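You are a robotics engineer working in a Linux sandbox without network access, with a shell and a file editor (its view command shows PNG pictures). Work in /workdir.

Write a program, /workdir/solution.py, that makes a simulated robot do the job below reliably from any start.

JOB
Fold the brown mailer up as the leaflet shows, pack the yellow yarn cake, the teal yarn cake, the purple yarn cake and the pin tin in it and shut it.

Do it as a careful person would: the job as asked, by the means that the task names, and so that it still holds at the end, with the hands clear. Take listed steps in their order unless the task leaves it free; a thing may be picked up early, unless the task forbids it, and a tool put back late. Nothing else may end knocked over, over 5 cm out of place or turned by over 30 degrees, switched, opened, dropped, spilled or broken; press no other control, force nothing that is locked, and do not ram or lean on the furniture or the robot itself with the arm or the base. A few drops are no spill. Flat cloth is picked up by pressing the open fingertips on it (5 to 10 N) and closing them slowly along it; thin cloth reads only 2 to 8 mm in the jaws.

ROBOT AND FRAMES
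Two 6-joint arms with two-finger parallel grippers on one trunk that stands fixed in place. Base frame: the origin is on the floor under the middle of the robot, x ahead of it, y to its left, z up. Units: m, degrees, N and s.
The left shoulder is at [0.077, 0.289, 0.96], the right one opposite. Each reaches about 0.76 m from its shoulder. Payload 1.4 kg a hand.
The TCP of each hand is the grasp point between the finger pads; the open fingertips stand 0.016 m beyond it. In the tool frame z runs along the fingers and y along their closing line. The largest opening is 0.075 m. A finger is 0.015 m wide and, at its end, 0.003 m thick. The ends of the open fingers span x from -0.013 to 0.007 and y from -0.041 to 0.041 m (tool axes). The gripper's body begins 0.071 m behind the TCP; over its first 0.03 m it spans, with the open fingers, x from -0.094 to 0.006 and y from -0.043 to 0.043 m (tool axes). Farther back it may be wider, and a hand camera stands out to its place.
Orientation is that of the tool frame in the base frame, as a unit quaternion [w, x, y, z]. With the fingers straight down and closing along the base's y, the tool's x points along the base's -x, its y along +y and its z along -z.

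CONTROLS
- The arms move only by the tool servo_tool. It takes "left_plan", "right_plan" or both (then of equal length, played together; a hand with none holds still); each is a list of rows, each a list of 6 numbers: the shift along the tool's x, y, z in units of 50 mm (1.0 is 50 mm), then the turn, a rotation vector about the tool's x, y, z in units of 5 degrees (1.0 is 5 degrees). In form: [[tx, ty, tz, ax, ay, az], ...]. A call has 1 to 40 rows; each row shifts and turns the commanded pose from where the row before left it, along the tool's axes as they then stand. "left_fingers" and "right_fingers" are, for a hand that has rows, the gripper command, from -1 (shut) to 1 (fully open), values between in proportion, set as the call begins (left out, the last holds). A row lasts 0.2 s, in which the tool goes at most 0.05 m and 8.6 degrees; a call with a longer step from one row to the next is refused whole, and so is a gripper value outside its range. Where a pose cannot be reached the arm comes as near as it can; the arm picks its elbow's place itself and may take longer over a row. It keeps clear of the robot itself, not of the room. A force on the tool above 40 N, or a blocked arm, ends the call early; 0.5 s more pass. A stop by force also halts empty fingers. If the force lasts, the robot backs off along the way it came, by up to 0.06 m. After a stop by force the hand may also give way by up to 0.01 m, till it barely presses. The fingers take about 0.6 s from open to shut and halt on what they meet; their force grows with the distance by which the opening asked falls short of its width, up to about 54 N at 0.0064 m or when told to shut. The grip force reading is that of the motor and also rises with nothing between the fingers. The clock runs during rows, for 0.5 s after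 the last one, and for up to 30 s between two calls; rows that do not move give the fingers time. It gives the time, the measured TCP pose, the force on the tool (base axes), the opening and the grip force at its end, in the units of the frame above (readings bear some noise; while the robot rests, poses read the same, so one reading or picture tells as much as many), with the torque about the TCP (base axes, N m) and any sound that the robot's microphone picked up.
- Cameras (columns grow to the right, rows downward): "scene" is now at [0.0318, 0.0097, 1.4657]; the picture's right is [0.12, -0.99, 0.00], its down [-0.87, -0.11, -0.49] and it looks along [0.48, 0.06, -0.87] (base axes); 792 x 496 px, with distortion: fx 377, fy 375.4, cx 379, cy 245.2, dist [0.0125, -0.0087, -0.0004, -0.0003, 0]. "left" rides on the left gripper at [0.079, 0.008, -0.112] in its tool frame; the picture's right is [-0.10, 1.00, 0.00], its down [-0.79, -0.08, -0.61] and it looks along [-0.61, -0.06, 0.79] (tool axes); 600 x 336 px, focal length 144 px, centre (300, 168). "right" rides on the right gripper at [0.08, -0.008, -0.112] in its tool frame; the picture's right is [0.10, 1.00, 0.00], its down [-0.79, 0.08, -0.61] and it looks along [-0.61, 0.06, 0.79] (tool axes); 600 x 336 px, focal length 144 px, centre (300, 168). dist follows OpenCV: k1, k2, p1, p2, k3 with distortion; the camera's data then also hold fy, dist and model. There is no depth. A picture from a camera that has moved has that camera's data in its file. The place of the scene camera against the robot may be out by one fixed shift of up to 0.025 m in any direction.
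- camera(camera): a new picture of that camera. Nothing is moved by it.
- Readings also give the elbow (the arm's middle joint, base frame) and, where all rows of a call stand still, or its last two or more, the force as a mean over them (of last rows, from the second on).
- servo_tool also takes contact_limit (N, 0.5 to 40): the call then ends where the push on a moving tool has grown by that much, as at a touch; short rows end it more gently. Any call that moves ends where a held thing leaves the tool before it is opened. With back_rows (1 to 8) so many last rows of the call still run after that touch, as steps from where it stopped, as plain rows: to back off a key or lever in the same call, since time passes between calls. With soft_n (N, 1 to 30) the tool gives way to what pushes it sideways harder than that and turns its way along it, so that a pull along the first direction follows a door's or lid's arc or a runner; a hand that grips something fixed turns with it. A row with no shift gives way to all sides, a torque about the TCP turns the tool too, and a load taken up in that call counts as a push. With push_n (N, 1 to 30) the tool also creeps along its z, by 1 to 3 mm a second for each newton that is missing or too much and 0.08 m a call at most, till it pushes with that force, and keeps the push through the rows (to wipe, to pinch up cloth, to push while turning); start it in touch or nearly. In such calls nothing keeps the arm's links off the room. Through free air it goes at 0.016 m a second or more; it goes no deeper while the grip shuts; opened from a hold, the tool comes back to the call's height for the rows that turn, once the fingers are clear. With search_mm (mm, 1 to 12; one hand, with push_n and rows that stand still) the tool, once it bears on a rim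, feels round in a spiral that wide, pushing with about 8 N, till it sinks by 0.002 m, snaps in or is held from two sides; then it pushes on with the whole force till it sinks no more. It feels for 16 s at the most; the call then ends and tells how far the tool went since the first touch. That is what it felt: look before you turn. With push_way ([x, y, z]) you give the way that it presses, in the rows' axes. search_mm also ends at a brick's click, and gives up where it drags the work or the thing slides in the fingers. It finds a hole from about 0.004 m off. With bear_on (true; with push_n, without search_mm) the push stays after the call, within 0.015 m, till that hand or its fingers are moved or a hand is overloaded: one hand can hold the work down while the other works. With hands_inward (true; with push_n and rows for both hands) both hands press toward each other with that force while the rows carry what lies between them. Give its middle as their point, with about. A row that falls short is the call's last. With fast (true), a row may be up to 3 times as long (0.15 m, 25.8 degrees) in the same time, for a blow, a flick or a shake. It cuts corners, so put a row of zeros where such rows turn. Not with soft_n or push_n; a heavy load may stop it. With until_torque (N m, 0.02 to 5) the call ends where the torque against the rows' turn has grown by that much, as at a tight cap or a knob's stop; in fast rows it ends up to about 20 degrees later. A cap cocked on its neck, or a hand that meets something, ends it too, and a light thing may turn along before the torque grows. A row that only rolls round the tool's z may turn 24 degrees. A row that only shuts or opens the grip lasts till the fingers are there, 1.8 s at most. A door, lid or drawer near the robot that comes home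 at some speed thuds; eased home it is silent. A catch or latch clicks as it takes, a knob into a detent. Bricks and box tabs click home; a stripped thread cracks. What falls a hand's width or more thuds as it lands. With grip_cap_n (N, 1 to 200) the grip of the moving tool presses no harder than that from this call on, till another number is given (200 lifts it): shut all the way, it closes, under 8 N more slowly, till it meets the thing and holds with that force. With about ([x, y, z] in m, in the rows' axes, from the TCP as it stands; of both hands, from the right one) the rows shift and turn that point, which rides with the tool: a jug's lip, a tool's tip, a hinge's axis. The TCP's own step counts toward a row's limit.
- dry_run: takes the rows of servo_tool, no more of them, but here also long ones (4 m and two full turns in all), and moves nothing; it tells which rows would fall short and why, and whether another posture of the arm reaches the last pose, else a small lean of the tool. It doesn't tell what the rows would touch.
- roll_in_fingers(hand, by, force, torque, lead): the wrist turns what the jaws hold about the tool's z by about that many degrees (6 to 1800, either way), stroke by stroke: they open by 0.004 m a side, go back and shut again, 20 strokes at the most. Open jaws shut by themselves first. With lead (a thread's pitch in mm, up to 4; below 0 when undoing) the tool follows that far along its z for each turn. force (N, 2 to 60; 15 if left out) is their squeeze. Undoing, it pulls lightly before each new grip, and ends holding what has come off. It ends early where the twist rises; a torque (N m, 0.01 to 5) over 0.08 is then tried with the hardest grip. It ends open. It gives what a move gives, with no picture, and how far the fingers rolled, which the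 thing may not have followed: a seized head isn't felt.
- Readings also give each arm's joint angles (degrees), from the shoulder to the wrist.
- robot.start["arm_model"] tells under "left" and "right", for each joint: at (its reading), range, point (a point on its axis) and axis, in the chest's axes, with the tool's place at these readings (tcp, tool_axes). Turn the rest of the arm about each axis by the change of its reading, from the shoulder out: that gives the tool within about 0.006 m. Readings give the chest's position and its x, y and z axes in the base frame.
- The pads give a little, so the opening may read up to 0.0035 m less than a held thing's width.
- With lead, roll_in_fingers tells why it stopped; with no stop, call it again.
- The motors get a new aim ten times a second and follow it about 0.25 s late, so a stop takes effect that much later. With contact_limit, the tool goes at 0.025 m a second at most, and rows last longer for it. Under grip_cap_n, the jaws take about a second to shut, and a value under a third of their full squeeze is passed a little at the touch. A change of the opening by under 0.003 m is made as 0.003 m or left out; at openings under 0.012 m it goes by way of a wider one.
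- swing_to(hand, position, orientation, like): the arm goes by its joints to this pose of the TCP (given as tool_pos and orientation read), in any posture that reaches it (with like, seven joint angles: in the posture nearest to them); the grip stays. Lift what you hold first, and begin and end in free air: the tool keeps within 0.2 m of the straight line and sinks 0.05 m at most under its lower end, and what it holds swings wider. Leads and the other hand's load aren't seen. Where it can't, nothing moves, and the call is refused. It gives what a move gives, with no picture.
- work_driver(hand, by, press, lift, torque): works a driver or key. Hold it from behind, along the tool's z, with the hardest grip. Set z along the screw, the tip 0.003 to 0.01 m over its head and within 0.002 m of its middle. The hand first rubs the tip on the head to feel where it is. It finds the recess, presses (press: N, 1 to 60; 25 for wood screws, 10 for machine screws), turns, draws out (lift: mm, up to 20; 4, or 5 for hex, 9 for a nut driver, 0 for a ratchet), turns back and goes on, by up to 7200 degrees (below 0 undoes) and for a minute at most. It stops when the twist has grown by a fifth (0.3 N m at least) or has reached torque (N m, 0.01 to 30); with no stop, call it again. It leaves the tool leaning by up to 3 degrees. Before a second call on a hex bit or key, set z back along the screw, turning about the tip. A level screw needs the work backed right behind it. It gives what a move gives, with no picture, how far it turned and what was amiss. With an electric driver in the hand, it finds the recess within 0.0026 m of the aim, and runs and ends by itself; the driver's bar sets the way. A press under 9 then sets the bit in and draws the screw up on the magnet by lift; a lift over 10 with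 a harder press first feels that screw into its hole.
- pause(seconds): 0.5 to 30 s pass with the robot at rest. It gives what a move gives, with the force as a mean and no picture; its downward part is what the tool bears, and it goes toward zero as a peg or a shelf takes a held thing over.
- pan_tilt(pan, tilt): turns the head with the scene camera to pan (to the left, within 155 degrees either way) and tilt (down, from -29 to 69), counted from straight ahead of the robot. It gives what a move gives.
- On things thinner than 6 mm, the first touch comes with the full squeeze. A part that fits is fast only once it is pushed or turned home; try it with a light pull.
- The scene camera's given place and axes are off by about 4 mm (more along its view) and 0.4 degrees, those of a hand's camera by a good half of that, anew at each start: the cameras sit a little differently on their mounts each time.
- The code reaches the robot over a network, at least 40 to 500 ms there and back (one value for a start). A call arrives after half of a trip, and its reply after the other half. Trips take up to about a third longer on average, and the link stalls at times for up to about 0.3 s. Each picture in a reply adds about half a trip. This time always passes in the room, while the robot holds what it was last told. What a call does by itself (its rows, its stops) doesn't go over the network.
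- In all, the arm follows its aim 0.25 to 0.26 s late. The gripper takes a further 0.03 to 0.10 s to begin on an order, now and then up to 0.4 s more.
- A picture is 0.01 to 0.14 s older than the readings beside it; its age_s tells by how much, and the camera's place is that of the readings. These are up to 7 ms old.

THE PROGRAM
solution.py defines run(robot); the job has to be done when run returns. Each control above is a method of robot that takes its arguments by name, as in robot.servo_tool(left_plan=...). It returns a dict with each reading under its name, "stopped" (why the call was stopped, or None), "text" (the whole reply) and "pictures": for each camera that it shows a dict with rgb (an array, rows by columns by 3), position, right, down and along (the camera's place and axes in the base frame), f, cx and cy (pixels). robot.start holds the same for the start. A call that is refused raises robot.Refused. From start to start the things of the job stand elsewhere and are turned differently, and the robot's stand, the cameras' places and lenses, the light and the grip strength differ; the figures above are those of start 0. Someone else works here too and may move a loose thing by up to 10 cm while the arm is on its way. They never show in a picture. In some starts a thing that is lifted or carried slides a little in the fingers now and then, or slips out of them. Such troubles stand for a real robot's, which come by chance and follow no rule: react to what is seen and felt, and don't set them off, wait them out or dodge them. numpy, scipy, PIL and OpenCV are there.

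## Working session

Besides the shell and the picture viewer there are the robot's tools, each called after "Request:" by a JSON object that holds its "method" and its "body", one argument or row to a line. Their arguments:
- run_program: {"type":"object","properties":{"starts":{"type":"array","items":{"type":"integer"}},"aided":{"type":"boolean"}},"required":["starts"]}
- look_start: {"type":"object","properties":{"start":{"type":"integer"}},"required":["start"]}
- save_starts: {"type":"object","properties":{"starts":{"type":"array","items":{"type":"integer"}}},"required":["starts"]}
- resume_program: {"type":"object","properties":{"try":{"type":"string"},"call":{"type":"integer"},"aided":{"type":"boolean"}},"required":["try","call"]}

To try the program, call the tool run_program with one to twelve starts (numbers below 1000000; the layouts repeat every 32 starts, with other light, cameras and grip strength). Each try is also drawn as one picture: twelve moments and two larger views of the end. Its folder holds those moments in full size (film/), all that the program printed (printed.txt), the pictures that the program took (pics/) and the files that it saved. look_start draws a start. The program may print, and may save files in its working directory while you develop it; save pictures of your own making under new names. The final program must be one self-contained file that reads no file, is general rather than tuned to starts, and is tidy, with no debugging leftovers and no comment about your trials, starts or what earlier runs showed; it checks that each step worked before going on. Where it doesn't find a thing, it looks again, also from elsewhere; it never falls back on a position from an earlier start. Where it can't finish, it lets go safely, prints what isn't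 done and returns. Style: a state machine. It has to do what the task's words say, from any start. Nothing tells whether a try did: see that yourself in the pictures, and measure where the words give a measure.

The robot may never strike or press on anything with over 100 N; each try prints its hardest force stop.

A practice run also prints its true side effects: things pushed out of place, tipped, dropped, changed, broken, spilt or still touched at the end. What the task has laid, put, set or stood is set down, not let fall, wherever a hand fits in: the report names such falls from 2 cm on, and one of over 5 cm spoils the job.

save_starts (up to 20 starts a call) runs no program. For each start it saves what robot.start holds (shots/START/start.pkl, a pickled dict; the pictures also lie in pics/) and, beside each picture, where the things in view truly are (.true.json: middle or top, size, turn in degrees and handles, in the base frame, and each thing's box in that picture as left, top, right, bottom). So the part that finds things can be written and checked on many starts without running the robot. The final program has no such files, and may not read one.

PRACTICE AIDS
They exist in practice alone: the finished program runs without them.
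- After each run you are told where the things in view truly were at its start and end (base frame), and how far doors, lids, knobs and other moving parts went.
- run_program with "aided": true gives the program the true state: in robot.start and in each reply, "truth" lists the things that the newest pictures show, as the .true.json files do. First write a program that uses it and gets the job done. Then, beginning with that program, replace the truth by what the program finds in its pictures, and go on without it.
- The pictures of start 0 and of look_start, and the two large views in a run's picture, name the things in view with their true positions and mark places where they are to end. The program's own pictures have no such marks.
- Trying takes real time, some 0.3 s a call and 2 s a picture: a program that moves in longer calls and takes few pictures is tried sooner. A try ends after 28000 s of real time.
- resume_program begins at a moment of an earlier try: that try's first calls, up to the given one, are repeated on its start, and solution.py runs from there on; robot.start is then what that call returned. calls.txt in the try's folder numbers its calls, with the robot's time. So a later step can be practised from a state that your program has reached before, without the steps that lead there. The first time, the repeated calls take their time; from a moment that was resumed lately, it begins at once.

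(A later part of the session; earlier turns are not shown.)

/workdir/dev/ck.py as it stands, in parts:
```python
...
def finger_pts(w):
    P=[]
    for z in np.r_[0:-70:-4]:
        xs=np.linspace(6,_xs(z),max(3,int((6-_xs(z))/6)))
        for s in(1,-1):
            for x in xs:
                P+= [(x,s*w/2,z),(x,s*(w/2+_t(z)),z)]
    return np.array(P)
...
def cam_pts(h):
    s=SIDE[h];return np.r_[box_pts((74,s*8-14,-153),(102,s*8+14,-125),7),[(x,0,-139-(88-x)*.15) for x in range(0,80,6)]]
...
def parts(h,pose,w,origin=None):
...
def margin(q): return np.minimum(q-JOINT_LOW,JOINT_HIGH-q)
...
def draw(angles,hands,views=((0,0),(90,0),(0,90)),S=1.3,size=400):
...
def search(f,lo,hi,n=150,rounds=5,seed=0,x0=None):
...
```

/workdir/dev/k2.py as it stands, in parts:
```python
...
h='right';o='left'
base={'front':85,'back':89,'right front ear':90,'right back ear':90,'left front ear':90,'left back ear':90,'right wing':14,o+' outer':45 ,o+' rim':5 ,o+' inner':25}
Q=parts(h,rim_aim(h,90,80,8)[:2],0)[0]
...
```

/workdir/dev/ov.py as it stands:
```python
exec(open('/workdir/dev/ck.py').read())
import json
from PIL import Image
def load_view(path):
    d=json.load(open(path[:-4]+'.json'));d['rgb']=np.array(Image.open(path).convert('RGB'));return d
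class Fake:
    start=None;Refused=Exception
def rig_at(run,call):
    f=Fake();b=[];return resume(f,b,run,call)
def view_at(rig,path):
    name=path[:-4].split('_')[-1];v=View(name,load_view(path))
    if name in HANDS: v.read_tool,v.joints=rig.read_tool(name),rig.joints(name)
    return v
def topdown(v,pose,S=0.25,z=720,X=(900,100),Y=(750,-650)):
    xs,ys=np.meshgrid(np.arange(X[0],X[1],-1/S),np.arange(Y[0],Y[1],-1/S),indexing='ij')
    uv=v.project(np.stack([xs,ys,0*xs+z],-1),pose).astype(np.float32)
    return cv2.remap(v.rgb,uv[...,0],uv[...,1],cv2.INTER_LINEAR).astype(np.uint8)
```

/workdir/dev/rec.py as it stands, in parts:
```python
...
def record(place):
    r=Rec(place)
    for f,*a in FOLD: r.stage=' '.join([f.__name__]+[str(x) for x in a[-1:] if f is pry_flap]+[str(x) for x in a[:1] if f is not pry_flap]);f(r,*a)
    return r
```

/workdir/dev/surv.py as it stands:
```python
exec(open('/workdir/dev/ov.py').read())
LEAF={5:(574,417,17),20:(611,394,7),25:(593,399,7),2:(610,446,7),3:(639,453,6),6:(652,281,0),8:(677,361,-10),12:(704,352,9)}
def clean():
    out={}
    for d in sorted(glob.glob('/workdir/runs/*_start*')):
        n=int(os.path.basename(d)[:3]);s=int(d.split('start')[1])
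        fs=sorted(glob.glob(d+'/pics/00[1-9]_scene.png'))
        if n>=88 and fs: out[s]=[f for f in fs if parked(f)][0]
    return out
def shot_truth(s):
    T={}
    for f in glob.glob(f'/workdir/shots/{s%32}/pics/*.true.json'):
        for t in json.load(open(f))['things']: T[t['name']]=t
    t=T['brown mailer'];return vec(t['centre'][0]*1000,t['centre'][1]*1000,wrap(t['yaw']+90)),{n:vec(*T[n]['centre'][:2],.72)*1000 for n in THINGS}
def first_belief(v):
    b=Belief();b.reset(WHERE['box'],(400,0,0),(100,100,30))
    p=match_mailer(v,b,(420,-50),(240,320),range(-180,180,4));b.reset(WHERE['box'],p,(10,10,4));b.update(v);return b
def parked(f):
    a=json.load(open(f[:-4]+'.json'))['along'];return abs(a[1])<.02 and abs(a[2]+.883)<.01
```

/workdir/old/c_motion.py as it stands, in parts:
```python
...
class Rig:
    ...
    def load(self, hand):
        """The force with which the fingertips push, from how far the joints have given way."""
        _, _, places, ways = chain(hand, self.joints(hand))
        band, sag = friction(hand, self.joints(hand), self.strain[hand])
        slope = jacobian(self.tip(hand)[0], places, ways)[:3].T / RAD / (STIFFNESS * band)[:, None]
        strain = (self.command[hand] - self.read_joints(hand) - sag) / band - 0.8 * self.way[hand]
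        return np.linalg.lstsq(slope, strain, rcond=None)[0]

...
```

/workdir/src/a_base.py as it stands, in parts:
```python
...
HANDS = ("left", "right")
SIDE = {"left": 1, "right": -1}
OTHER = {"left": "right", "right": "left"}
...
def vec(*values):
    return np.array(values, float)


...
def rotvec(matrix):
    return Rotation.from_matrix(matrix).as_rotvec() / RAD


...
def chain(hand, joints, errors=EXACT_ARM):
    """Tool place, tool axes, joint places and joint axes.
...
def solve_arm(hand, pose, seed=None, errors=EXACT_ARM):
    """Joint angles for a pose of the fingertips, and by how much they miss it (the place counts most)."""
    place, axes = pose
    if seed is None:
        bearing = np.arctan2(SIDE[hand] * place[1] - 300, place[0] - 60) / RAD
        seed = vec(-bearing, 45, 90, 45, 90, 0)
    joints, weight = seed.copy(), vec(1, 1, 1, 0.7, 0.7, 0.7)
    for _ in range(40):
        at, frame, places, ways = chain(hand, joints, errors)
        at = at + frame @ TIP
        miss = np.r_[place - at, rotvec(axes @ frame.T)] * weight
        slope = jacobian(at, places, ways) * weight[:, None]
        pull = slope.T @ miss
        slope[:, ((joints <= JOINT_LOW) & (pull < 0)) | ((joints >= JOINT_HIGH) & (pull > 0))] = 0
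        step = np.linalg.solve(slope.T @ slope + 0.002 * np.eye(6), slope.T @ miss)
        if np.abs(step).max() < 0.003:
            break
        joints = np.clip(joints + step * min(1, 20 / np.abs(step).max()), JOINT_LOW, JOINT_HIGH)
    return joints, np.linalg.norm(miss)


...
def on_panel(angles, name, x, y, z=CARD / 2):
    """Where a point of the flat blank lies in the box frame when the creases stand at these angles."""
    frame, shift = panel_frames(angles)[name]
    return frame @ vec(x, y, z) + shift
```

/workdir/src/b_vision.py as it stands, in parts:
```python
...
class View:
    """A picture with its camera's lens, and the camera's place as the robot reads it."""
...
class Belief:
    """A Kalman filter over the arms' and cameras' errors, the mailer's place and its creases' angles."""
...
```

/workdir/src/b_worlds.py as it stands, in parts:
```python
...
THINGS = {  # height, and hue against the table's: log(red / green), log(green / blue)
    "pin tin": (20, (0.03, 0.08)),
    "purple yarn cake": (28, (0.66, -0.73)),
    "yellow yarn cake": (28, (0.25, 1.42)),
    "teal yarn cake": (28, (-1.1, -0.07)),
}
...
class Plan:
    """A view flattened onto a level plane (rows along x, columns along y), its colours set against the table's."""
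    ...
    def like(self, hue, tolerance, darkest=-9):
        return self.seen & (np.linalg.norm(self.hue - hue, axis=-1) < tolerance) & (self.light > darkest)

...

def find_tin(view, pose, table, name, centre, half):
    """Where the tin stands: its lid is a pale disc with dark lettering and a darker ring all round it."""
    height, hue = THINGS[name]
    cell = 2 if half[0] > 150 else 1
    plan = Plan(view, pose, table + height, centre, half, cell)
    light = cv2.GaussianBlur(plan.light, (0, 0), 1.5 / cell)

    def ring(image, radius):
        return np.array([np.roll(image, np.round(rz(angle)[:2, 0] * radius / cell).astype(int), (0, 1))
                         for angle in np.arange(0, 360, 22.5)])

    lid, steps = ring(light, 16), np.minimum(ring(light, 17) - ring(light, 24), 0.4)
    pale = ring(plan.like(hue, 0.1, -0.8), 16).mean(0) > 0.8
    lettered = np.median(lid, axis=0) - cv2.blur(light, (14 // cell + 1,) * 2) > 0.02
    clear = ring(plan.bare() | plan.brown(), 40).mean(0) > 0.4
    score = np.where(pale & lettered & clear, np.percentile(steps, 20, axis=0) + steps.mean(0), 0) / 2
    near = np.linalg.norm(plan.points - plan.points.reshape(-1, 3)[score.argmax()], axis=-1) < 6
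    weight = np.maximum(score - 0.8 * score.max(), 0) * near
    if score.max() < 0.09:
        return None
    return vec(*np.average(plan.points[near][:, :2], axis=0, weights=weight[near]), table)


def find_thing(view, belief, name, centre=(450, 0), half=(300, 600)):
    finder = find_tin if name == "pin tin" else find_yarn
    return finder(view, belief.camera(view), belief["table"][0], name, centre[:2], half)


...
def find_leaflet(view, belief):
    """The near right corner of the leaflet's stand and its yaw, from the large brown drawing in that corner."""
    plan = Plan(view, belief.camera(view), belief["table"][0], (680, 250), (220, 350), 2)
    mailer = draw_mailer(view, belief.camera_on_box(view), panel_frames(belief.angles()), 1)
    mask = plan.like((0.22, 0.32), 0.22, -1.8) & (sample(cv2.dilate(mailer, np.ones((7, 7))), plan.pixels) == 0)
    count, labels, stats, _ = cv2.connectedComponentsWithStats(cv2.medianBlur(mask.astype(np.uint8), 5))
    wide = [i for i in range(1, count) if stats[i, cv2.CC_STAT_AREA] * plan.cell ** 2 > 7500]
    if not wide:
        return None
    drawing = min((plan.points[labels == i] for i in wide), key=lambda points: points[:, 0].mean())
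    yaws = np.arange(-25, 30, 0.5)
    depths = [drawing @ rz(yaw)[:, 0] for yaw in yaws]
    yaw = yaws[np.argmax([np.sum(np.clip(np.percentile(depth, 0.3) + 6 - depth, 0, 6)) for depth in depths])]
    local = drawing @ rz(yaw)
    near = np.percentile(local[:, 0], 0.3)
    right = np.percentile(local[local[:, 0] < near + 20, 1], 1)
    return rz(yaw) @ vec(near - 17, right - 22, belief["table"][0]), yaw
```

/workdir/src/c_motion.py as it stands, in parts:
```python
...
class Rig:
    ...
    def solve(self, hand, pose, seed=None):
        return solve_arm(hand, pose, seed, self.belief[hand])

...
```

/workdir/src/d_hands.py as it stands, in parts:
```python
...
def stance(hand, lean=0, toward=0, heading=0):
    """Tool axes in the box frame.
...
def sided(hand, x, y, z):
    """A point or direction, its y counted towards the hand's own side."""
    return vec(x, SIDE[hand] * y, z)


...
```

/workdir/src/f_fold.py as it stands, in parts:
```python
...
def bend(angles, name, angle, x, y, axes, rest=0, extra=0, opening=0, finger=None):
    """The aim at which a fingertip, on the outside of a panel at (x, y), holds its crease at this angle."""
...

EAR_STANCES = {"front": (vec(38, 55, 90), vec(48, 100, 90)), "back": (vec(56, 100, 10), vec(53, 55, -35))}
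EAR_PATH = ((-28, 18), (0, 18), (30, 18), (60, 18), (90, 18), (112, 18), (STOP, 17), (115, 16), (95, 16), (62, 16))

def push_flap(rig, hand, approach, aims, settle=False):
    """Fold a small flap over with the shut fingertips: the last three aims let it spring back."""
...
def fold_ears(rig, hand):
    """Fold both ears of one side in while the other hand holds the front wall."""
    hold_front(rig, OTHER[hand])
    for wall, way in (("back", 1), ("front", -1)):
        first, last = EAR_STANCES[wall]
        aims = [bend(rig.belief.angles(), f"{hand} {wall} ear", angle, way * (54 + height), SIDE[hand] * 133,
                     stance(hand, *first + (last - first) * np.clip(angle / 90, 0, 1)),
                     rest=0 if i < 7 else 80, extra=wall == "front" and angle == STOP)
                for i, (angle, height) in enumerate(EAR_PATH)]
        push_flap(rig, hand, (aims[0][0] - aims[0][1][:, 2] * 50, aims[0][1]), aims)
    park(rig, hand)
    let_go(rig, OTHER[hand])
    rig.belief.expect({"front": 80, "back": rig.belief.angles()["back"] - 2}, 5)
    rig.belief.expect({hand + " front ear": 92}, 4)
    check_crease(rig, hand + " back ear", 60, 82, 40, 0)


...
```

View /workdir/dev/m.png

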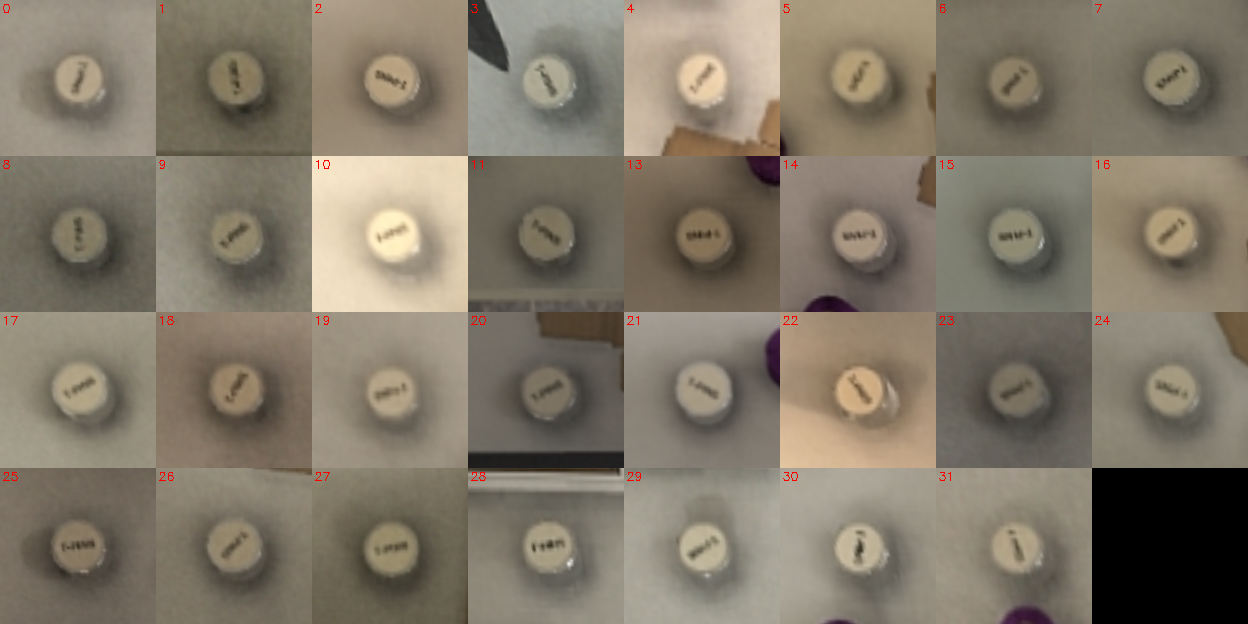

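```bash
cd /workdir; python3 - <<'E'
import re
s=open('src/b_worlds.py').read()
a=s.index('def find_tin');b=s.index('def find_thing')
s=s[:a]+'''def find_tin(view, pose, table, name, centre, half):
    """Where the tin stands: its lid is a pale disc with dark lettering and a darker ring all round it."""
    cell = 2 if half[0] > 150 else 1
    plan = Plan(view, pose, table + THINGS[name][0], centre, half, cell)
    light = cv2.GaussianBlur(plan.light, (0, 0), 1.5 / cell)

    def ring(image, radius):
        return np.array([np.roll(image, np.round(rz(angle)[:2, 0] * radius / cell).astype(int), (0, 1))
                         for angle in np.arange(0, 360, 22.5)])

    lid, steps = ring(light, 16), np.minimum(ring(light, 17) - ring(light, 24), 0.4)
    pale = ring(plan.like(THINGS[name][1], 0.25, -0.8), 16).mean(0) > 0.8
    lettered = np.median(lid, axis=0) - cv2.blur(light, (14 // cell + 1,) * 2) > 0.02
    even = np.ptp(np.percentile(lid, (20, 80), axis=0), axis=0) < 0.15
    clear = (np.abs(ring(light, 36) - ring(light, 42)) < 0.12).mean(0) > 0.4
    score = np.where(pale & lettered & even & clear, np.percentile(steps, 20, axis=0) + steps.mean(0), 0) / 2
    near = np.linalg.norm(plan.points - plan.points.reshape(-1, 3)[score.argmax()], axis=-1) < 6
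    weight = np.maximum(score - 0.8 * score.max(), 0) * near
    find_tin.d = plan, score
    if score.max() < 0.09:
        return None
    return vec(*np.average(plan.points[near][:, :2], axis=0, weights=weight[near]), table)


'''+s[b:]
s=s.replace("key=lambda points: points[:, 0].mean())","key=lambda points: points[:, :2].mean())")
open('src/b_worlds.py','w').write(s)
E
cat > /tmp/l.py <<'E'
exec(open('/workdir/dev/surv.py').read())
L=pickle.load(open('/workdir/dev/layouts.pkl','rb'));B=pickle.load(open('/workdir/dev/beliefs.pkl','rb'))
for s in sorted(B):
    b0,T,lf,t,f=L[s];v=View('scene',load_view(f));b=Belief();b.state,b.cover=B[s]
    p=find_thing(v,b,'pin tin');pl,sc=find_tin.d
    d=np.linalg.norm(pl.points[...,:2]-T['pin tin'][:2],axis=-1);fs=np.where(d>15,sc,0)
    lf2=find_leaflet(v,b);L[s]=(b0,T,lf2,t,f)
    print(s,f'{sc[d<8].max():.2f} {fs.max():.2f}',np.round(pl.points.reshape(-1,3)[fs.argmax(),:2]).astype(int),np.round(lf2[0]-lf[0])[:2] if np.abs(lf2[0]-lf[0]).max()>1 else '',end=' | ')
pickle.dump(L,open('/workdir/dev/layouts.pkl','wb'))
E
python3 /tmp/l.py
```

```text
0 0.23 0.12 [ 398 -512]  | 1 0.28 0.13 [ 204 -258]  | 2 0.32 0.09 [634 304]  | 3 0.24 0.09 [666 312]  | 4 0.24 0.10 [702 554]  | 5 0.26 0.09 [632 264]  | 6 0.24 0.10 [636 512]  | 7 0.33 0.10 [ 206 -232]  | 8 0.30 0.09 [ 210 -240]  | 9 0.20 0.10 [658 494]  | 10 0.22 0.09 [210 -32]  | 11 0.28 0.10 [632 516]  | 13 0.35 0.11 [632  98]  | 14 0.33 0.09 [582 240]  | 15 0.30 0.12 [624 564] [  56. -168.] | 16 0.30 0.08 [594 536]  | 17 0.27 0.10 [642 194]  | 18 0.30 0.10 [632 570]  | 19 0.20 0.13 [ 204 -262]  | 20 0.29 0.16 [486 590]  | 21 0.31 0.23 [ 452 -590]  | 22 0.24 0.13 [666 522]  | 23 0.29 0.09 [698 512]  | 24 0.25 0.12 [ 202 -250]  | 25 0.31 0.11 [ 422 -588]  | 26 0.27 0.10 [656 308]  |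 27 0.38 0.13 [590 204]  | 28 0.29 0.09 [694 252]  | 29 0.25 0.08 [678 176]  | 30 0.26 0.11 [ 208 -160]  | 31 0.23 0.10 [ 210 -140]  | 
```

```bash
cd /workdir; sed -i '/find_tin.d = /d' src/b_worlds.py; cat > /tmp/l.py <<'E'
exec(open('/workdir/dev/surv.py').read())
hand='left';ang={'front':87,'back':72}
first,last=EAR_STANCES['back']
aims=[bend(ang,'left back ear',a,54+h,133,stance(hand,*first+(last-first)*np.clip(a/90,0,1))) for a,h in EAR_PATH]
aims=[(aims[0][0]-aims[0][1][:,2]*50,aims[0][1])]+aims
for (a,h),aim in zip(((-28,0),)+EAR_PATH,aims):
    pts=rep(hand,aim[:2],0,{**ang,'left back ear':a},10,f'{a}',skip=[('tip','left back ear')])
    print('     tip',aim[0],{k:tuple(np.round([(e:=P[:,0]-.7*P[:,2]).max(),*P[e.argmax()]]).astype(int).tolist()) for k,P in pts.items() if k in('body','wrist','fing')})
cv2.imwrite('dev/m.png',draw({**ang,'left back ear':-28},[parts(hand,aims[1][:2],0)[0]],size=600))
E
python3 /tmp/l.py
```

```text
-28 q[  2  73  54  64  35 -15]   
     tip [ 90.1 165.8  39. ] {'fing': (152, 192, 218, 57), 'body': (170, 197, 233, 40), 'wrist': (154, 224, 308, 100)}
-28 q[ 7 73 61 51 34 -6]  fing/Lbe:1 
     tip [ 82.9 125.   11. ] {'fing': (164, 185, 178, 30), 'body': (182, 190, 193, 12), 'wrist': (164, 217, 264, 76)}
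0 q[ 6 69 69 48 34 -7]  fing/Lbe:0 
     tip [ 67.8 133.   16. ] {'fing': (146, 170, 186, 34), 'body': (163, 175, 201, 17), 'wrist': (146, 202, 273, 81)}
30 q[  5  54 101  11  36  17]  fing/Lbe:3 
     tip [ 48.5 132.2  22.2] {'fing': (104, 134, 209, 42), 'body': (118, 135, 225, 24), 'wrist': (71, 143, 284, 103)}
60 q[  8  45 123 -21  44  42]  fing/Lbe:7 
     tip [ 32.  120.8  27.6] {'fing': (61, 94, 217, 48), 'body': (69, 91, 233, 31), 'wrist': (-4, 82, 272, 123)}
90 q[ 14  42 137 -44  58  62]  fing/Lbe:10 
     tip [ 23.4 101.7  30.4] {'fing': (22, 59, 210, 52), 'body': (27, 52, 225, 36), 'wrist': (-51, 13, 225, 92)}
112 q[ 17  43 136 -45  60  65]   
     tip [24.4 85.  30. ] {'fing': (24, 60, 194, 52), 'body': (28, 53, 208, 35), 'wrist': (-50, 14, 208, 92)}
140 q[ 19  45 132 -44  62  67]  body/Lw:9 fing/Lbe:10 
     tip [33.  68.5 26.2] {'fing': (35, 69, 177, 48), 'body': (39, 61, 192, 31), 'wrist': (-39, 23, 192, 88)}
115 q[ 17  43 136 -45  61  65]   
     tip [24.5 82.7 27.9] {'fing': (25, 60, 191, 50), 'body': (30, 53, 206, 33), 'wrist': (-49, 14, 206, 90)}
95 q[ 15  42 137 -45  59  63]   
     tip [22.4 97.9 28.6] {'fing': (23, 58, 207, 51), 'body': (27, 51, 221, 34), 'wrist': (-51, 12, 221, 90)}
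62 q[  8  45 125 -24  45  43]  fing/Lbe:7 
     tip [ 30.5 119.7  26. ] {'fing': (58, 91, 217, 47), 'body': (67, 88, 233, 30), 'wrist': (-8, 77, 271, 122)}
```

View /workdir/dev/m.png

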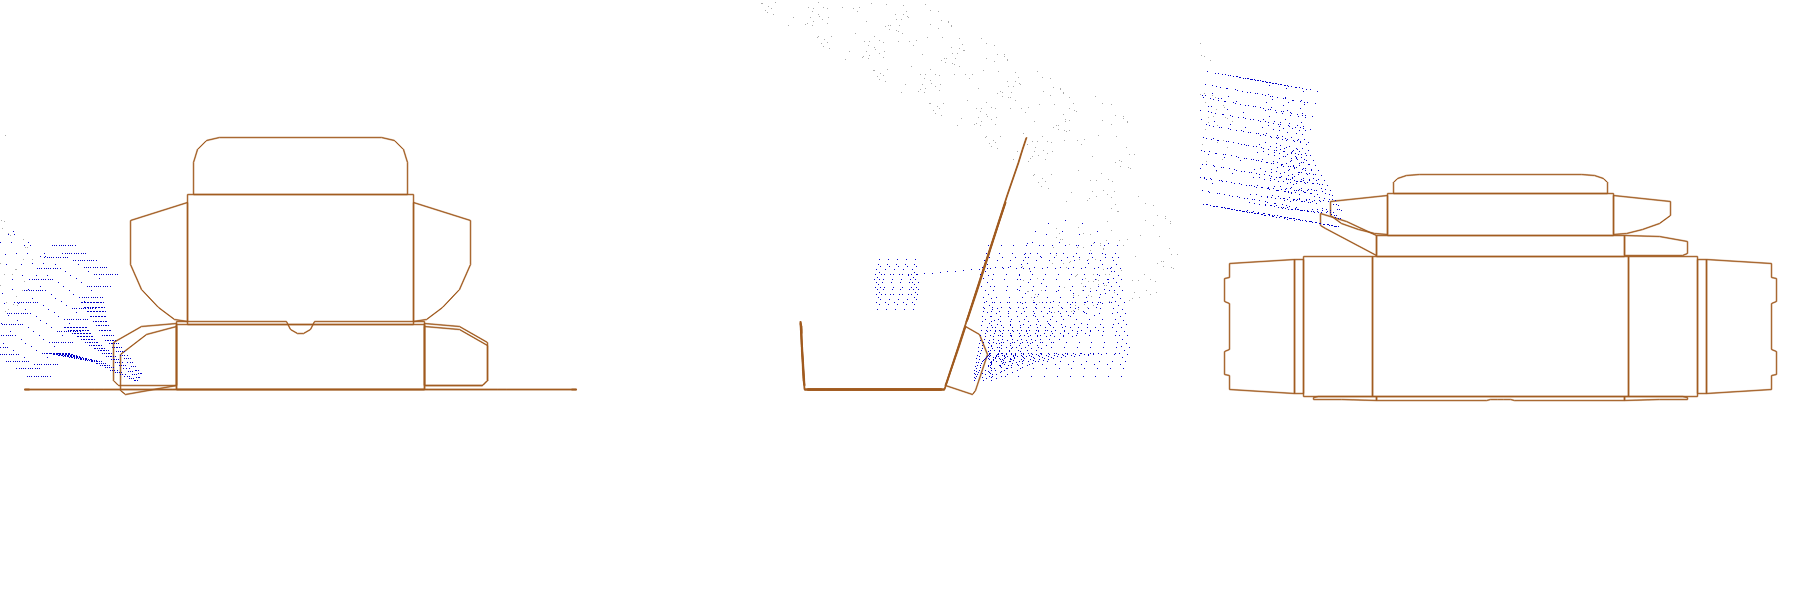

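```bash
cd /workdir; cat > dev/feas.py <<'E'
exec(open('/workdir/dev/rec.py').read())
def feas(place):
    r=record(place);res={};seed={h:None for h in HANDS};last={}
    for st,h,pose,w,ang,oth in r.log:
        if h in last and np.linalg.norm(last[h][0]-pose[0])<9 and np.linalg.norm(rotvec(last[h][1].T@pose[1]))<6: continue
        last[h]=pose
        q,m=solve_arm(h,pose,seed[h]);seed[h]=q
        pl=chain(h,q)[2]
        P=np.r_[BODY[::5]@pose[1].T+pose[0],np.concatenate([pl[j]+rr*_sph[:30] for j,rr in((3,42),(4,42),(5,34))])]
        C=cam_pts(h)[::6]@pose[1].T+pose[0]
        def g(B): dx=B[:,0]-155;dz=B[:,2]-880;return (np.hypot(np.maximum(dx,0),np.maximum(dz,0))+np.minimum(np.maximum(dx,dz),0)).min()-12
        e=res.setdefault(st+' '+h[0],[0,99,99,0]);mg=margin(q)
        e[0]=max(e[0],m);e[2]=min(e[2],g(P),g(C)-15)
        if mg.min()<e[1]: e[1]=mg.min();e[3]=mg.argmin()+1
    return ' '.join(f"[{k}:"+(f' miss{e[0]:.0f}' if e[0]>.7 else '')+(f' q{e[3]}:{e[1]:.0f}' if e[1]<3 else '')+(f' pl{e[2]:.0f}' if e[2]<5 else '')+']' for k,e in res.items() if e[0]>.7 or e[1]<3 or e[2]<5)
if __name__=='__main__':
    for a in sys.argv[1:]: p=eval(a);print(p,feas(p),flush=True)
E
(python3 dev/feas.py 390,-20,0 390,-70,0 390,-120,0 390,20,0 420,-20,0 420,-80,0 > /tmp/a.txt &  python3 dev/feas.py 370,-20,0 370,-80,0 350,-50,0 390,-60,8 390,-100,-10 405,-120,0 > /tmp/b.txt; wait; cat /tmp/a.txt /tmp/b.txt)
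```

```text
(390, -20, 0) [pry_flap front r: miss1 q4:0] [pry_flap left inner l: q4:0] [swing_front r: q3:3] [roll_side left r: pl-33] [crease_tuck left r: pl-33] [crease_tuck left l: miss1 q4:0] [shut_lid left r: pl-33]
(390, -70, 0) [pry_flap front r: q4:0] [pry_flap left inner l: miss42 q4:0] [swing_front r: miss25 q3:0] [fold_ears right r: miss12 q4:0] [roll_side left r: pl-34] [crease_tuck left r: pl-34] [crease_tuck left l: q4:2] [shut_lid left r: pl-34] [shut_lid left l: miss14 q3:0]
(390, -120, 0) [pry_flap front r: q4:3] [pry_flap left inner l: miss23 q4:0] [raise_back r: miss3 q4:0] [swing_front r: miss4 q3:0] [crease_front r: q3:2] [fold_ears right r: miss38 q4:0] [roll_side left r: q3:1 pl-33] [crease_tuck left r: q3:1 pl-33] [shut_lid left r: q3:1 pl-33] [shut_lid left l: miss59 q3:0]
(390, 20, 0) [pry_flap front r: miss29 q4:0] [pry_flap right inner r: q4:0] [roll_side left r: pl-34] [crease_tuck left r: pl-34] [crease_tuck left l: miss3 q4:0] [shut_lid left r: pl-34]
(420, -20, 0) [pry_flap front r: miss44 q4:0] [pry_flap left inner l: miss13 q4:0] [fold_ears right r: miss47 q3:0] [fold_ears left l: miss27 q3:0] [roll_side left r: pl-11] [crease_tuck left r: pl-11] [crease_tuck left l: q4:0] [shut_lid left r: pl-11] [shut_lid left l: miss55 q3:0]
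(420, -80, 0) [pry_flap front r: miss17 q4:0] [pry_flap left inner l: miss34 q4:0] [raise_back r: miss5 q3:0] [swing_front r: q3:3] [fold_ears right r: miss84 q4:0] [fold_ears left l: q3:3] [roll_side left r: pl-11] [crease_tuck left r: pl-11] [shut_lid left r: pl-11] [shut_lid left l: miss97 q3:0]
(370, -20, 0) [pry_flap front r: q4:2] [swing_front r: q3:0 pl-11] [crease_front r: pl2] [fold_ears right r: q3:3] [roll_side right l: pl-3] [roll_side right r: pl-9] [roll_side left r: pl-49] [roll_side left l: pl-9] [crease_tuck left r: pl-49] [crease_tuck left l: miss2 q4:0 pl5] [shut_lid left r: pl-49]
(370, -80, 0) [pry_flap left inner l: miss36 q4:0] [swing_front r: miss9 q3:0 pl-11] [crease_front r: q3:3 pl3] [fold_ears right r: q3:1] [roll_side right l: pl-3] [roll_side right r: pl-9] [roll_side left r: pl-49] [roll_side left l: pl-10] [crease_tuck left r: pl-49] [crease_tuck left l: q4:2 pl1] [shut_lid left r: pl-49]
(350, -50, 0) [pry_flap left inner l: q4:0] [raise_back l: pl1] [raise_back r: q4:2] [swing_front r: miss68 q3:0 pl-30] [crease_front r: pl-10] [fold_ears right r: miss2 q3:0 pl-1] [fold_ears left l: pl-3] [raise_side left l: pl-6] [raise_side right r: pl-10] [roll_side right l: pl-20] [roll_side right r: pl-27] [roll_side left r: pl-66] [roll_side left l: pl-28] [crease_tuck left r: pl-66] [crease_tuck left l: miss1 q4:0 pl-3] [shut_lid left r: pl-66]
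(390, -60, 8) [pry_flap front r: miss2 q4:0] [pry_flap left inner l: miss36 q4:0] [raise_back r: miss89 q3:0] [swing_front r: q3:2] [fold_ears right r: miss84 q4:0] [raise_side left l: pl-1] [roll_side right l: pl3] [roll_side left r: pl-21] [roll_side left l: pl-2] [crease_tuck left r: pl-21] [crease_tuck left l: pl4] [shut_lid left r: pl-21]
(390, -100, -10) [pry_flap left inner l: miss6 q4:0] [raise_back r: q4:1] [swing_front r: miss56 q3:0 pl-15] [crease_front r: pl0] [fold_ears right r: miss2 q3:0] [fold_ears left l: miss104 q3:0] [raise_side right r: pl-13] [roll_side right r: pl-12] [roll_side left r: pl-45] [fold_wing right l: q3:2] [crease_tuck left r: pl-45] [crease_tuck left l: q3:2] [shut_lid left r: pl-45] [shut_lid left l: miss112 q3:0]
(405, -120, 0) [pry_flap front r: q4:0] [pry_flap left inner l: miss10 q4:0] [raise_back r: miss6 q3:0] [swing_front r: q3:0] [fold_ears right r: miss39 q4:0] [roll_side left r: pl-23] [crease_tuck left r: pl-23] [shut_lid left r: pl-23] [shut_lid left l: miss20 q3:0]
```

```bash
cd /workdir; cat > /tmp/l.py <<'E'
__name__='x'
exec(open('/workdir/dev/feas.py').read())
def det(place,stage,hand,every=1):
    r=record(place);seed=None;o,F=r.belief.box();print(place,stage);i=0
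    for st,h,pose,w,ang,oth in r.log:
        if h!=hand: continue
        q,m=solve_arm(h,pose,seed);seed=q
        if st==stage:
            pl=chain(h,q)[2]
            P=np.r_[BODY[::5]@pose[1].T+pose[0],np.concatenate([pl[j]+rr*_sph[:30] for j,rr in((3,42),(4,42),(5,34))])]
            C=cam_pts(h)[::6]@pose[1].T+pose[0]
            def g(B): dx=B[:,0]-155;dz=B[:,2]-880;return (np.hypot(np.maximum(dx,0),np.maximum(dz,0))+np.minimum(np.maximum(dx,dz),0)).min()-12
            if m>.7 or g(P)<0 or g(C)<15:
                i+=1
                if i%every==0: print('  ',np.round(F.T@(pose[0]-o)),np.round(q),round(m,1),round(g(P)),round(g(C)))
det((390,-70,0),'pry_flap left inner','left',3)
det((390,-70,0),'swing_front','right',2)
det((390,-70,0),'fold_ears right','right',2)
det((390,-20,0),'roll_side left','right',4)
det((390,-70,0),'shut_lid left','left',1)
E
python3 /tmp/l.py
```

```text
(390, -70, 0) pry_flap left inner
   [  0. 169.  40.] [ 40.  71.  49.  84. 119.  46.] 1.9 216 121
   [  0. 170.  55.] [ 40.  68.  51.  84. 118.  45.] 1.7 216 121
   [  0. 157.  85.] [ 41.  63.  53.  84. 117.  45.] 4.3 216 123
(390, -70, 0) swing_front
   [-109.  -96.   59.] [ 27.  -3. 172. -27.  72. -63.] 1.7 8 58
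   [-104.  -83.   46.] [ 29.   7. 172. -39.  72. -64.] 15.0 10 65
(390, -70, 0) fold_ears right
(390, -20, 0) roll_side left
   [ -65. -164.  132.] [ 34. -14. 153.   4. 113.  26.] 0.0 89 -9
   [ -57. -129.  116.] [ 43.  -5. 155. -11. 122.  31.] 0.0 79 -17
   [-48. -95. 100.] [ 50.   7. 154. -26. 130.  33.] 0.0 59 -9
   [-24. -95.  66.] [ 46.  20. 152. -39. 127.  30.] 0.0 50 15
   [-46. -95. 102.] [ 50.   7. 154. -25. 130.  33.] 0.0 61 -7
   [ -55. -129.  117.] [ 43.  -5. 154. -10. 121.  31.] 0.0 81 -15
   [ -64. -164.  133.] [ 34. -14. 152.   4. 112.  26.] 0.0 90 -8
(390, -70, 0) shut_lid left
   [ 50.  14. 241.] [ 34.  54.  30.  78.  55. -45.] 13.5 288 293
   [ 53.   5. 241.] [ 35.  59.  30.  83.  54. -46.] 4.9 291 299
   [ 53.   5. 231.] [ 35.  58.  30.  80.  54. -46.] 1.3 286 296
```

```bash
cd /workdir; python3 - <<'E'
s=open('src/a_base.py').read()
s=s.replace('''        step = np.linalg.solve(slope.T @ slope + 0.002 * np.eye(6), slope.T @ miss)
        if np.abs(step).max() < 0.003:''','''        step = np.linalg.solve(slope.T @ slope + (0.002 + 0.02 * np.linalg.norm(miss)) * np.eye(6), slope.T @ miss)
        if np.abs(step).max() < 0.003:''').replace("20 / np.abs(step).max()","12 / np.abs(step).max()")
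open('src/a_base.py','w').write(s)
E
cat > /tmp/l.py <<'E'
exec(open('/workdir/dev/surv.py').read())
OP=float(sys.argv[1])
def aims_(hand,first,last,back=72):
    ang={'front':87,'back':back}
    A=[(a,bend(ang,hand+' back ear',a,54+h,SIDE[hand]*133,stance(hand,*first+(last-first)*np.clip(a/90,0,1)),opening=OP,finger=vec(1,0,0) if OP else None)) for a,h in ((-24,18),(0,18),(45,18),(90,18),(140,17))]
    return ang,A
OTH={h:parts(OTHER[h],(on_panel({'front':87},'front',-84,-SIDE[h]*38),stance(OTHER[h],35,90,90)),3)[0] for h in HANDS}
def f(*x):
    out=[]
    for hand in HANDS:
        ang,A=aims_(hand,vec(*x[:3]),vec(*x[3:]))
        for a,aim in A:
            e=hand+' back ear'
            out.append(score(hand,aim[:2],OP,{**ang,e:a},OTH[hand] if a>80 else None,skip=[('tip',e),('fing',e)]))
            if a<0 and hand=='left':
                P=np.concatenate(list(parts(hand,aim[:2],OP)[0].values()));out.append([(105-(P[:,0]-.7*P[:,2]).max())/2])
    return out
x=search(f,[10,20,-100,10,10,-100],[50,110,-30,55,110,-20],n=45,rounds=4,x0=[25,90,-80,35,70,-60])
for hand in HANDS:
    ang,A=aims_(hand,x[:3],x[3:])
    for a,aim in A:
        e=hand+' back ear';P=np.concatenate(list(rep(hand,aim[:2],OP,{**ang,e:a},14,f'{a}',OTH[hand],skip=[('tip',e)]).values()))
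        if a<=0: print('   env',(P[:,0]-.7*P[:,2]).max())
E
(python3 /tmp/l.py 50 > /tmp/a.txt & python3 /tmp/l.py 0 > /tmp/b.txt; wait; cat /tmp/a.txt /tmp/b.txt)
```

```text
[ 24.  93. -84.  34.  89. -65.] 10.5
[ 23.  92. -81.  36.  96. -65.] 9.7
[ 22.  92. -86.  34.  86. -63.] 8.7
[ 21.  93. -85.  35.  90. -60.] 8.6
-24 q[ 11  48 102  27  67  96]  fing/Lbe:0 tip/Lo:6 tip/Lr:10 tip/Li:13 gap100
   env 83.81287438830068
0 q[ 11  45 106  25  67  95]  fing/Lbe:0 tip/Lo:10 tip/Lr:12 gap102
   env 66.70180597858203
45 q[ 10  43 113  19  61  86]  fing/Lbe:3 tip/Lo:12 tip/Lr:13 gap114
90 q[ 12  43 117  11  57  80]  fing/Lbe:8 tip/Lo:10 gap110
140 q[ 17  45 113  10  58  86]  tip/floor:6 fing/Lbe:7 tip/Lo:7 fing/Lw:11 fing/Lo:12 fing/back:13 body/Lw:13 gap77
-24 q[  5  48 103  29  66  89]  fing/Rbe:0 tip/Ro:6 tip/Rr:10 tip/Ri:13 gap100
   env 83.81287438830068
0 q[  4  45 107  28  66  88]  fing/Rbe:0 tip/Ro:10 tip/Rr:12 gap102
   env 66.70180597858203
45 q[  3  43 113  23  61  78]  fing/Rbe:3 tip/Ro:12 tip/Rr:13 gap114
90 q[  5  42 117  16  56  72]  fing/Rbe:8 tip/Ro:10 gap110
140 q[ 11  45 114  13  57  78]  tip/floor:6 fing/Rbe:7 tip/Ro:7 fing/Rw:11 fing/Ro:12 fing/back:13 body/Rw:13 gap77
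[ 21.  60. -86.  30.  56. -76.] 13.1
[ 22.  53. -83.  31.  56. -75.] 12.0
[ 18.  68. -88.  30.  40. -70.] 12.0
[ 22.  61. -85.  31.  53. -77.] 11.6
-24 q[ 14  44 108  13  75 103]  fing/Lbe:0 gap80
   env 78.72935210072643
0 q[ 14  41 112  12  75 102]  fing/Lbe:0 tip/Lo:14 gap81
   env 61.085629287233566
45 q[ 15  37 122   2  73  99]  fing/Lbe:0 gap85
90 q[ 18  35 128  -8  72  98]  fing/Lbe:7 gap71
140 q[ 23  38 123  -7  74 103]  fing/Lbe:9 body/Lw:14 gap39
-24 q[  8  43 110  14  74  96]  fing/Rbe:0 gap80
   env 78.72935210072643
0 q[  7  40 114  13  74  96]  fing/Rbe:0 tip/Ro:14 gap81
   env 61.085629287233566
45 q[  7  36 124   4  71  91]  fing/Rbe:0 gap85
90 q[ 11  33 131  -6  69  91]  fing/Rbe:7 gap71
140 q[ 16  36 127  -7  71  96]  fing/Rbe:9 body/Rw:14 gap39
```

```bash
cd /workdir; python3 - <<'E'
s=open('src/f_fold.py').read()
s=s.replace('''EAR_STANCES = {"front": (vec(38, 55, 90), vec(48, 100, 90)), "back": (vec(56, 100, 10), vec(53, 55, -35))}
EAR_PATH = ((-28, 18),''','''EAR_STANCES = {"front": (vec(38, 55, 90), vec(48, 100, 90)), "back": (vec(23, 70, -80), vec(32, 62, -72))}
EAR_PATH = ((-26, 18),''')
s=s.replace("push_flap(rig, hand, (aims[0][0] - aims[0][1][:, 2] * 50, aims[0][1]), aims)","push_flap(rig, hand, (aims[0][0] + sided(hand, -10 * (wall == \"front\"), 32, 38), aims[0][1]), aims)")
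open('src/f_fold.py','w').write(s)
E
cat > /tmp/l.py <<'E'
exec(open('/workdir/dev/rec.py').read())
r=record((390,-20,0));o=vec(390,-20,720);Z={};E={}
for st,h,pose,w,ang,oth in r.log[::1]:
    p,R=pose;P=np.r_[finger_pts(max(w,0))[::3],BODY,cam_pts(h)]@R.T+p-o
    low=P[P[:,2]<36]
    if len(low): Z.setdefault(st+' '+h[0],[]).append(low)
    if h=='left': E[st]=max(E.get(st,-99),(P[:,0]-.7*P[:,2]).max())
for k,v in Z.items():
    P=np.concatenate(v);out=P[(np.abs(P[:,1])>150)|(P[:,0]<-107)]
    if len(out): print(k,np.round(out.min(0))[:2],np.round(out.max(0))[:2])
print({k:round(v) for k,v in E.items() if v>30})
for hand in HANDS:
  first,last=EAR_STANCES['back'];ang={'front':87,'back':72};e=hand+' back ear'
  for a,h in EAR_PATH[:7:2]:
    aim=bend(ang,e,a,54+h,SIDE[hand]*133,stance(hand,*first+(last-first)*np.clip(a/90,0,1)))
    rep(hand,aim[:2],0,{**ang,e:a},12,f'{a}',parts(OTHER[hand],(on_panel({'front':87},'front',-84,-SIDE[hand]*38),stance(OTHER[hand],35,90,90)),3)[0],skip=[('tip',e)])
E
python3 /tmp/l.py; grep -n "def hold_side" -A8 old/f_fold.py
```

```text
pry_flap front r [-123.  -48.] [-112.   -9.]
pry_flap right inner r [  -6. -225.] [  34. -152.]
pry_flap left inner l [ -6. 152.] [ 34. 225.]
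raise_back l [-114.  -64.] [-107.   37.]
raise_back r [ 107. -283.] [ 229. -150.]
swing_front r [-132.  -92.] [-107.  -50.]
crease_front l [  4. 184.] [ 32. 184.]
fold_ears right r [ -68. -279.] [  91. -150.]
fold_ears left l [-68. 150.] [ 91. 279.]
raise_side left l [-38. 178.] [ 67. 315.]
raise_side right r [ -38. -315.] [  67. -178.]
roll_side right r [ -47. -271.] [   8. -193.]
roll_side left r [-191. -117.] [-166.  -89.]
roll_side left l [-47. 193.] [  8. 271.]
crease_tuck left r [-191. -117.] [-166.  -89.]
shut_lid left r [-191. -117.] [-166.  -89.]
{'pry_flap left inner': 62, 'fold_ears left': 95, 'raise_side left': 43, 'fold_wing left': 82}
-26 q[ 13  47 104  17  71  95]  fing/Lbe:0 gap90
30 q[ 12  40 116   8  69  92]  fing/Lbe:0 gap97
90 q[ 17  36 126  -6  68  93]  fing/Lbe:7 gap81
140 q[ 21  39 122  -6  70  98]  body/Lw:9 fing/Lbe:9 gap49
-26 q[  6  46 105  18  70  88]  fing/Rbe:0 gap90
30 q[  5  40 117  11  67  85]  fing/Rbe:0 gap97
90 q[  9  35 128  -4  65  86]  fing/Rbe:7 gap81
140 q[ 15  38 125  -5  67  91]  body/Rw:9 fing/Rbe:9 gap49
```

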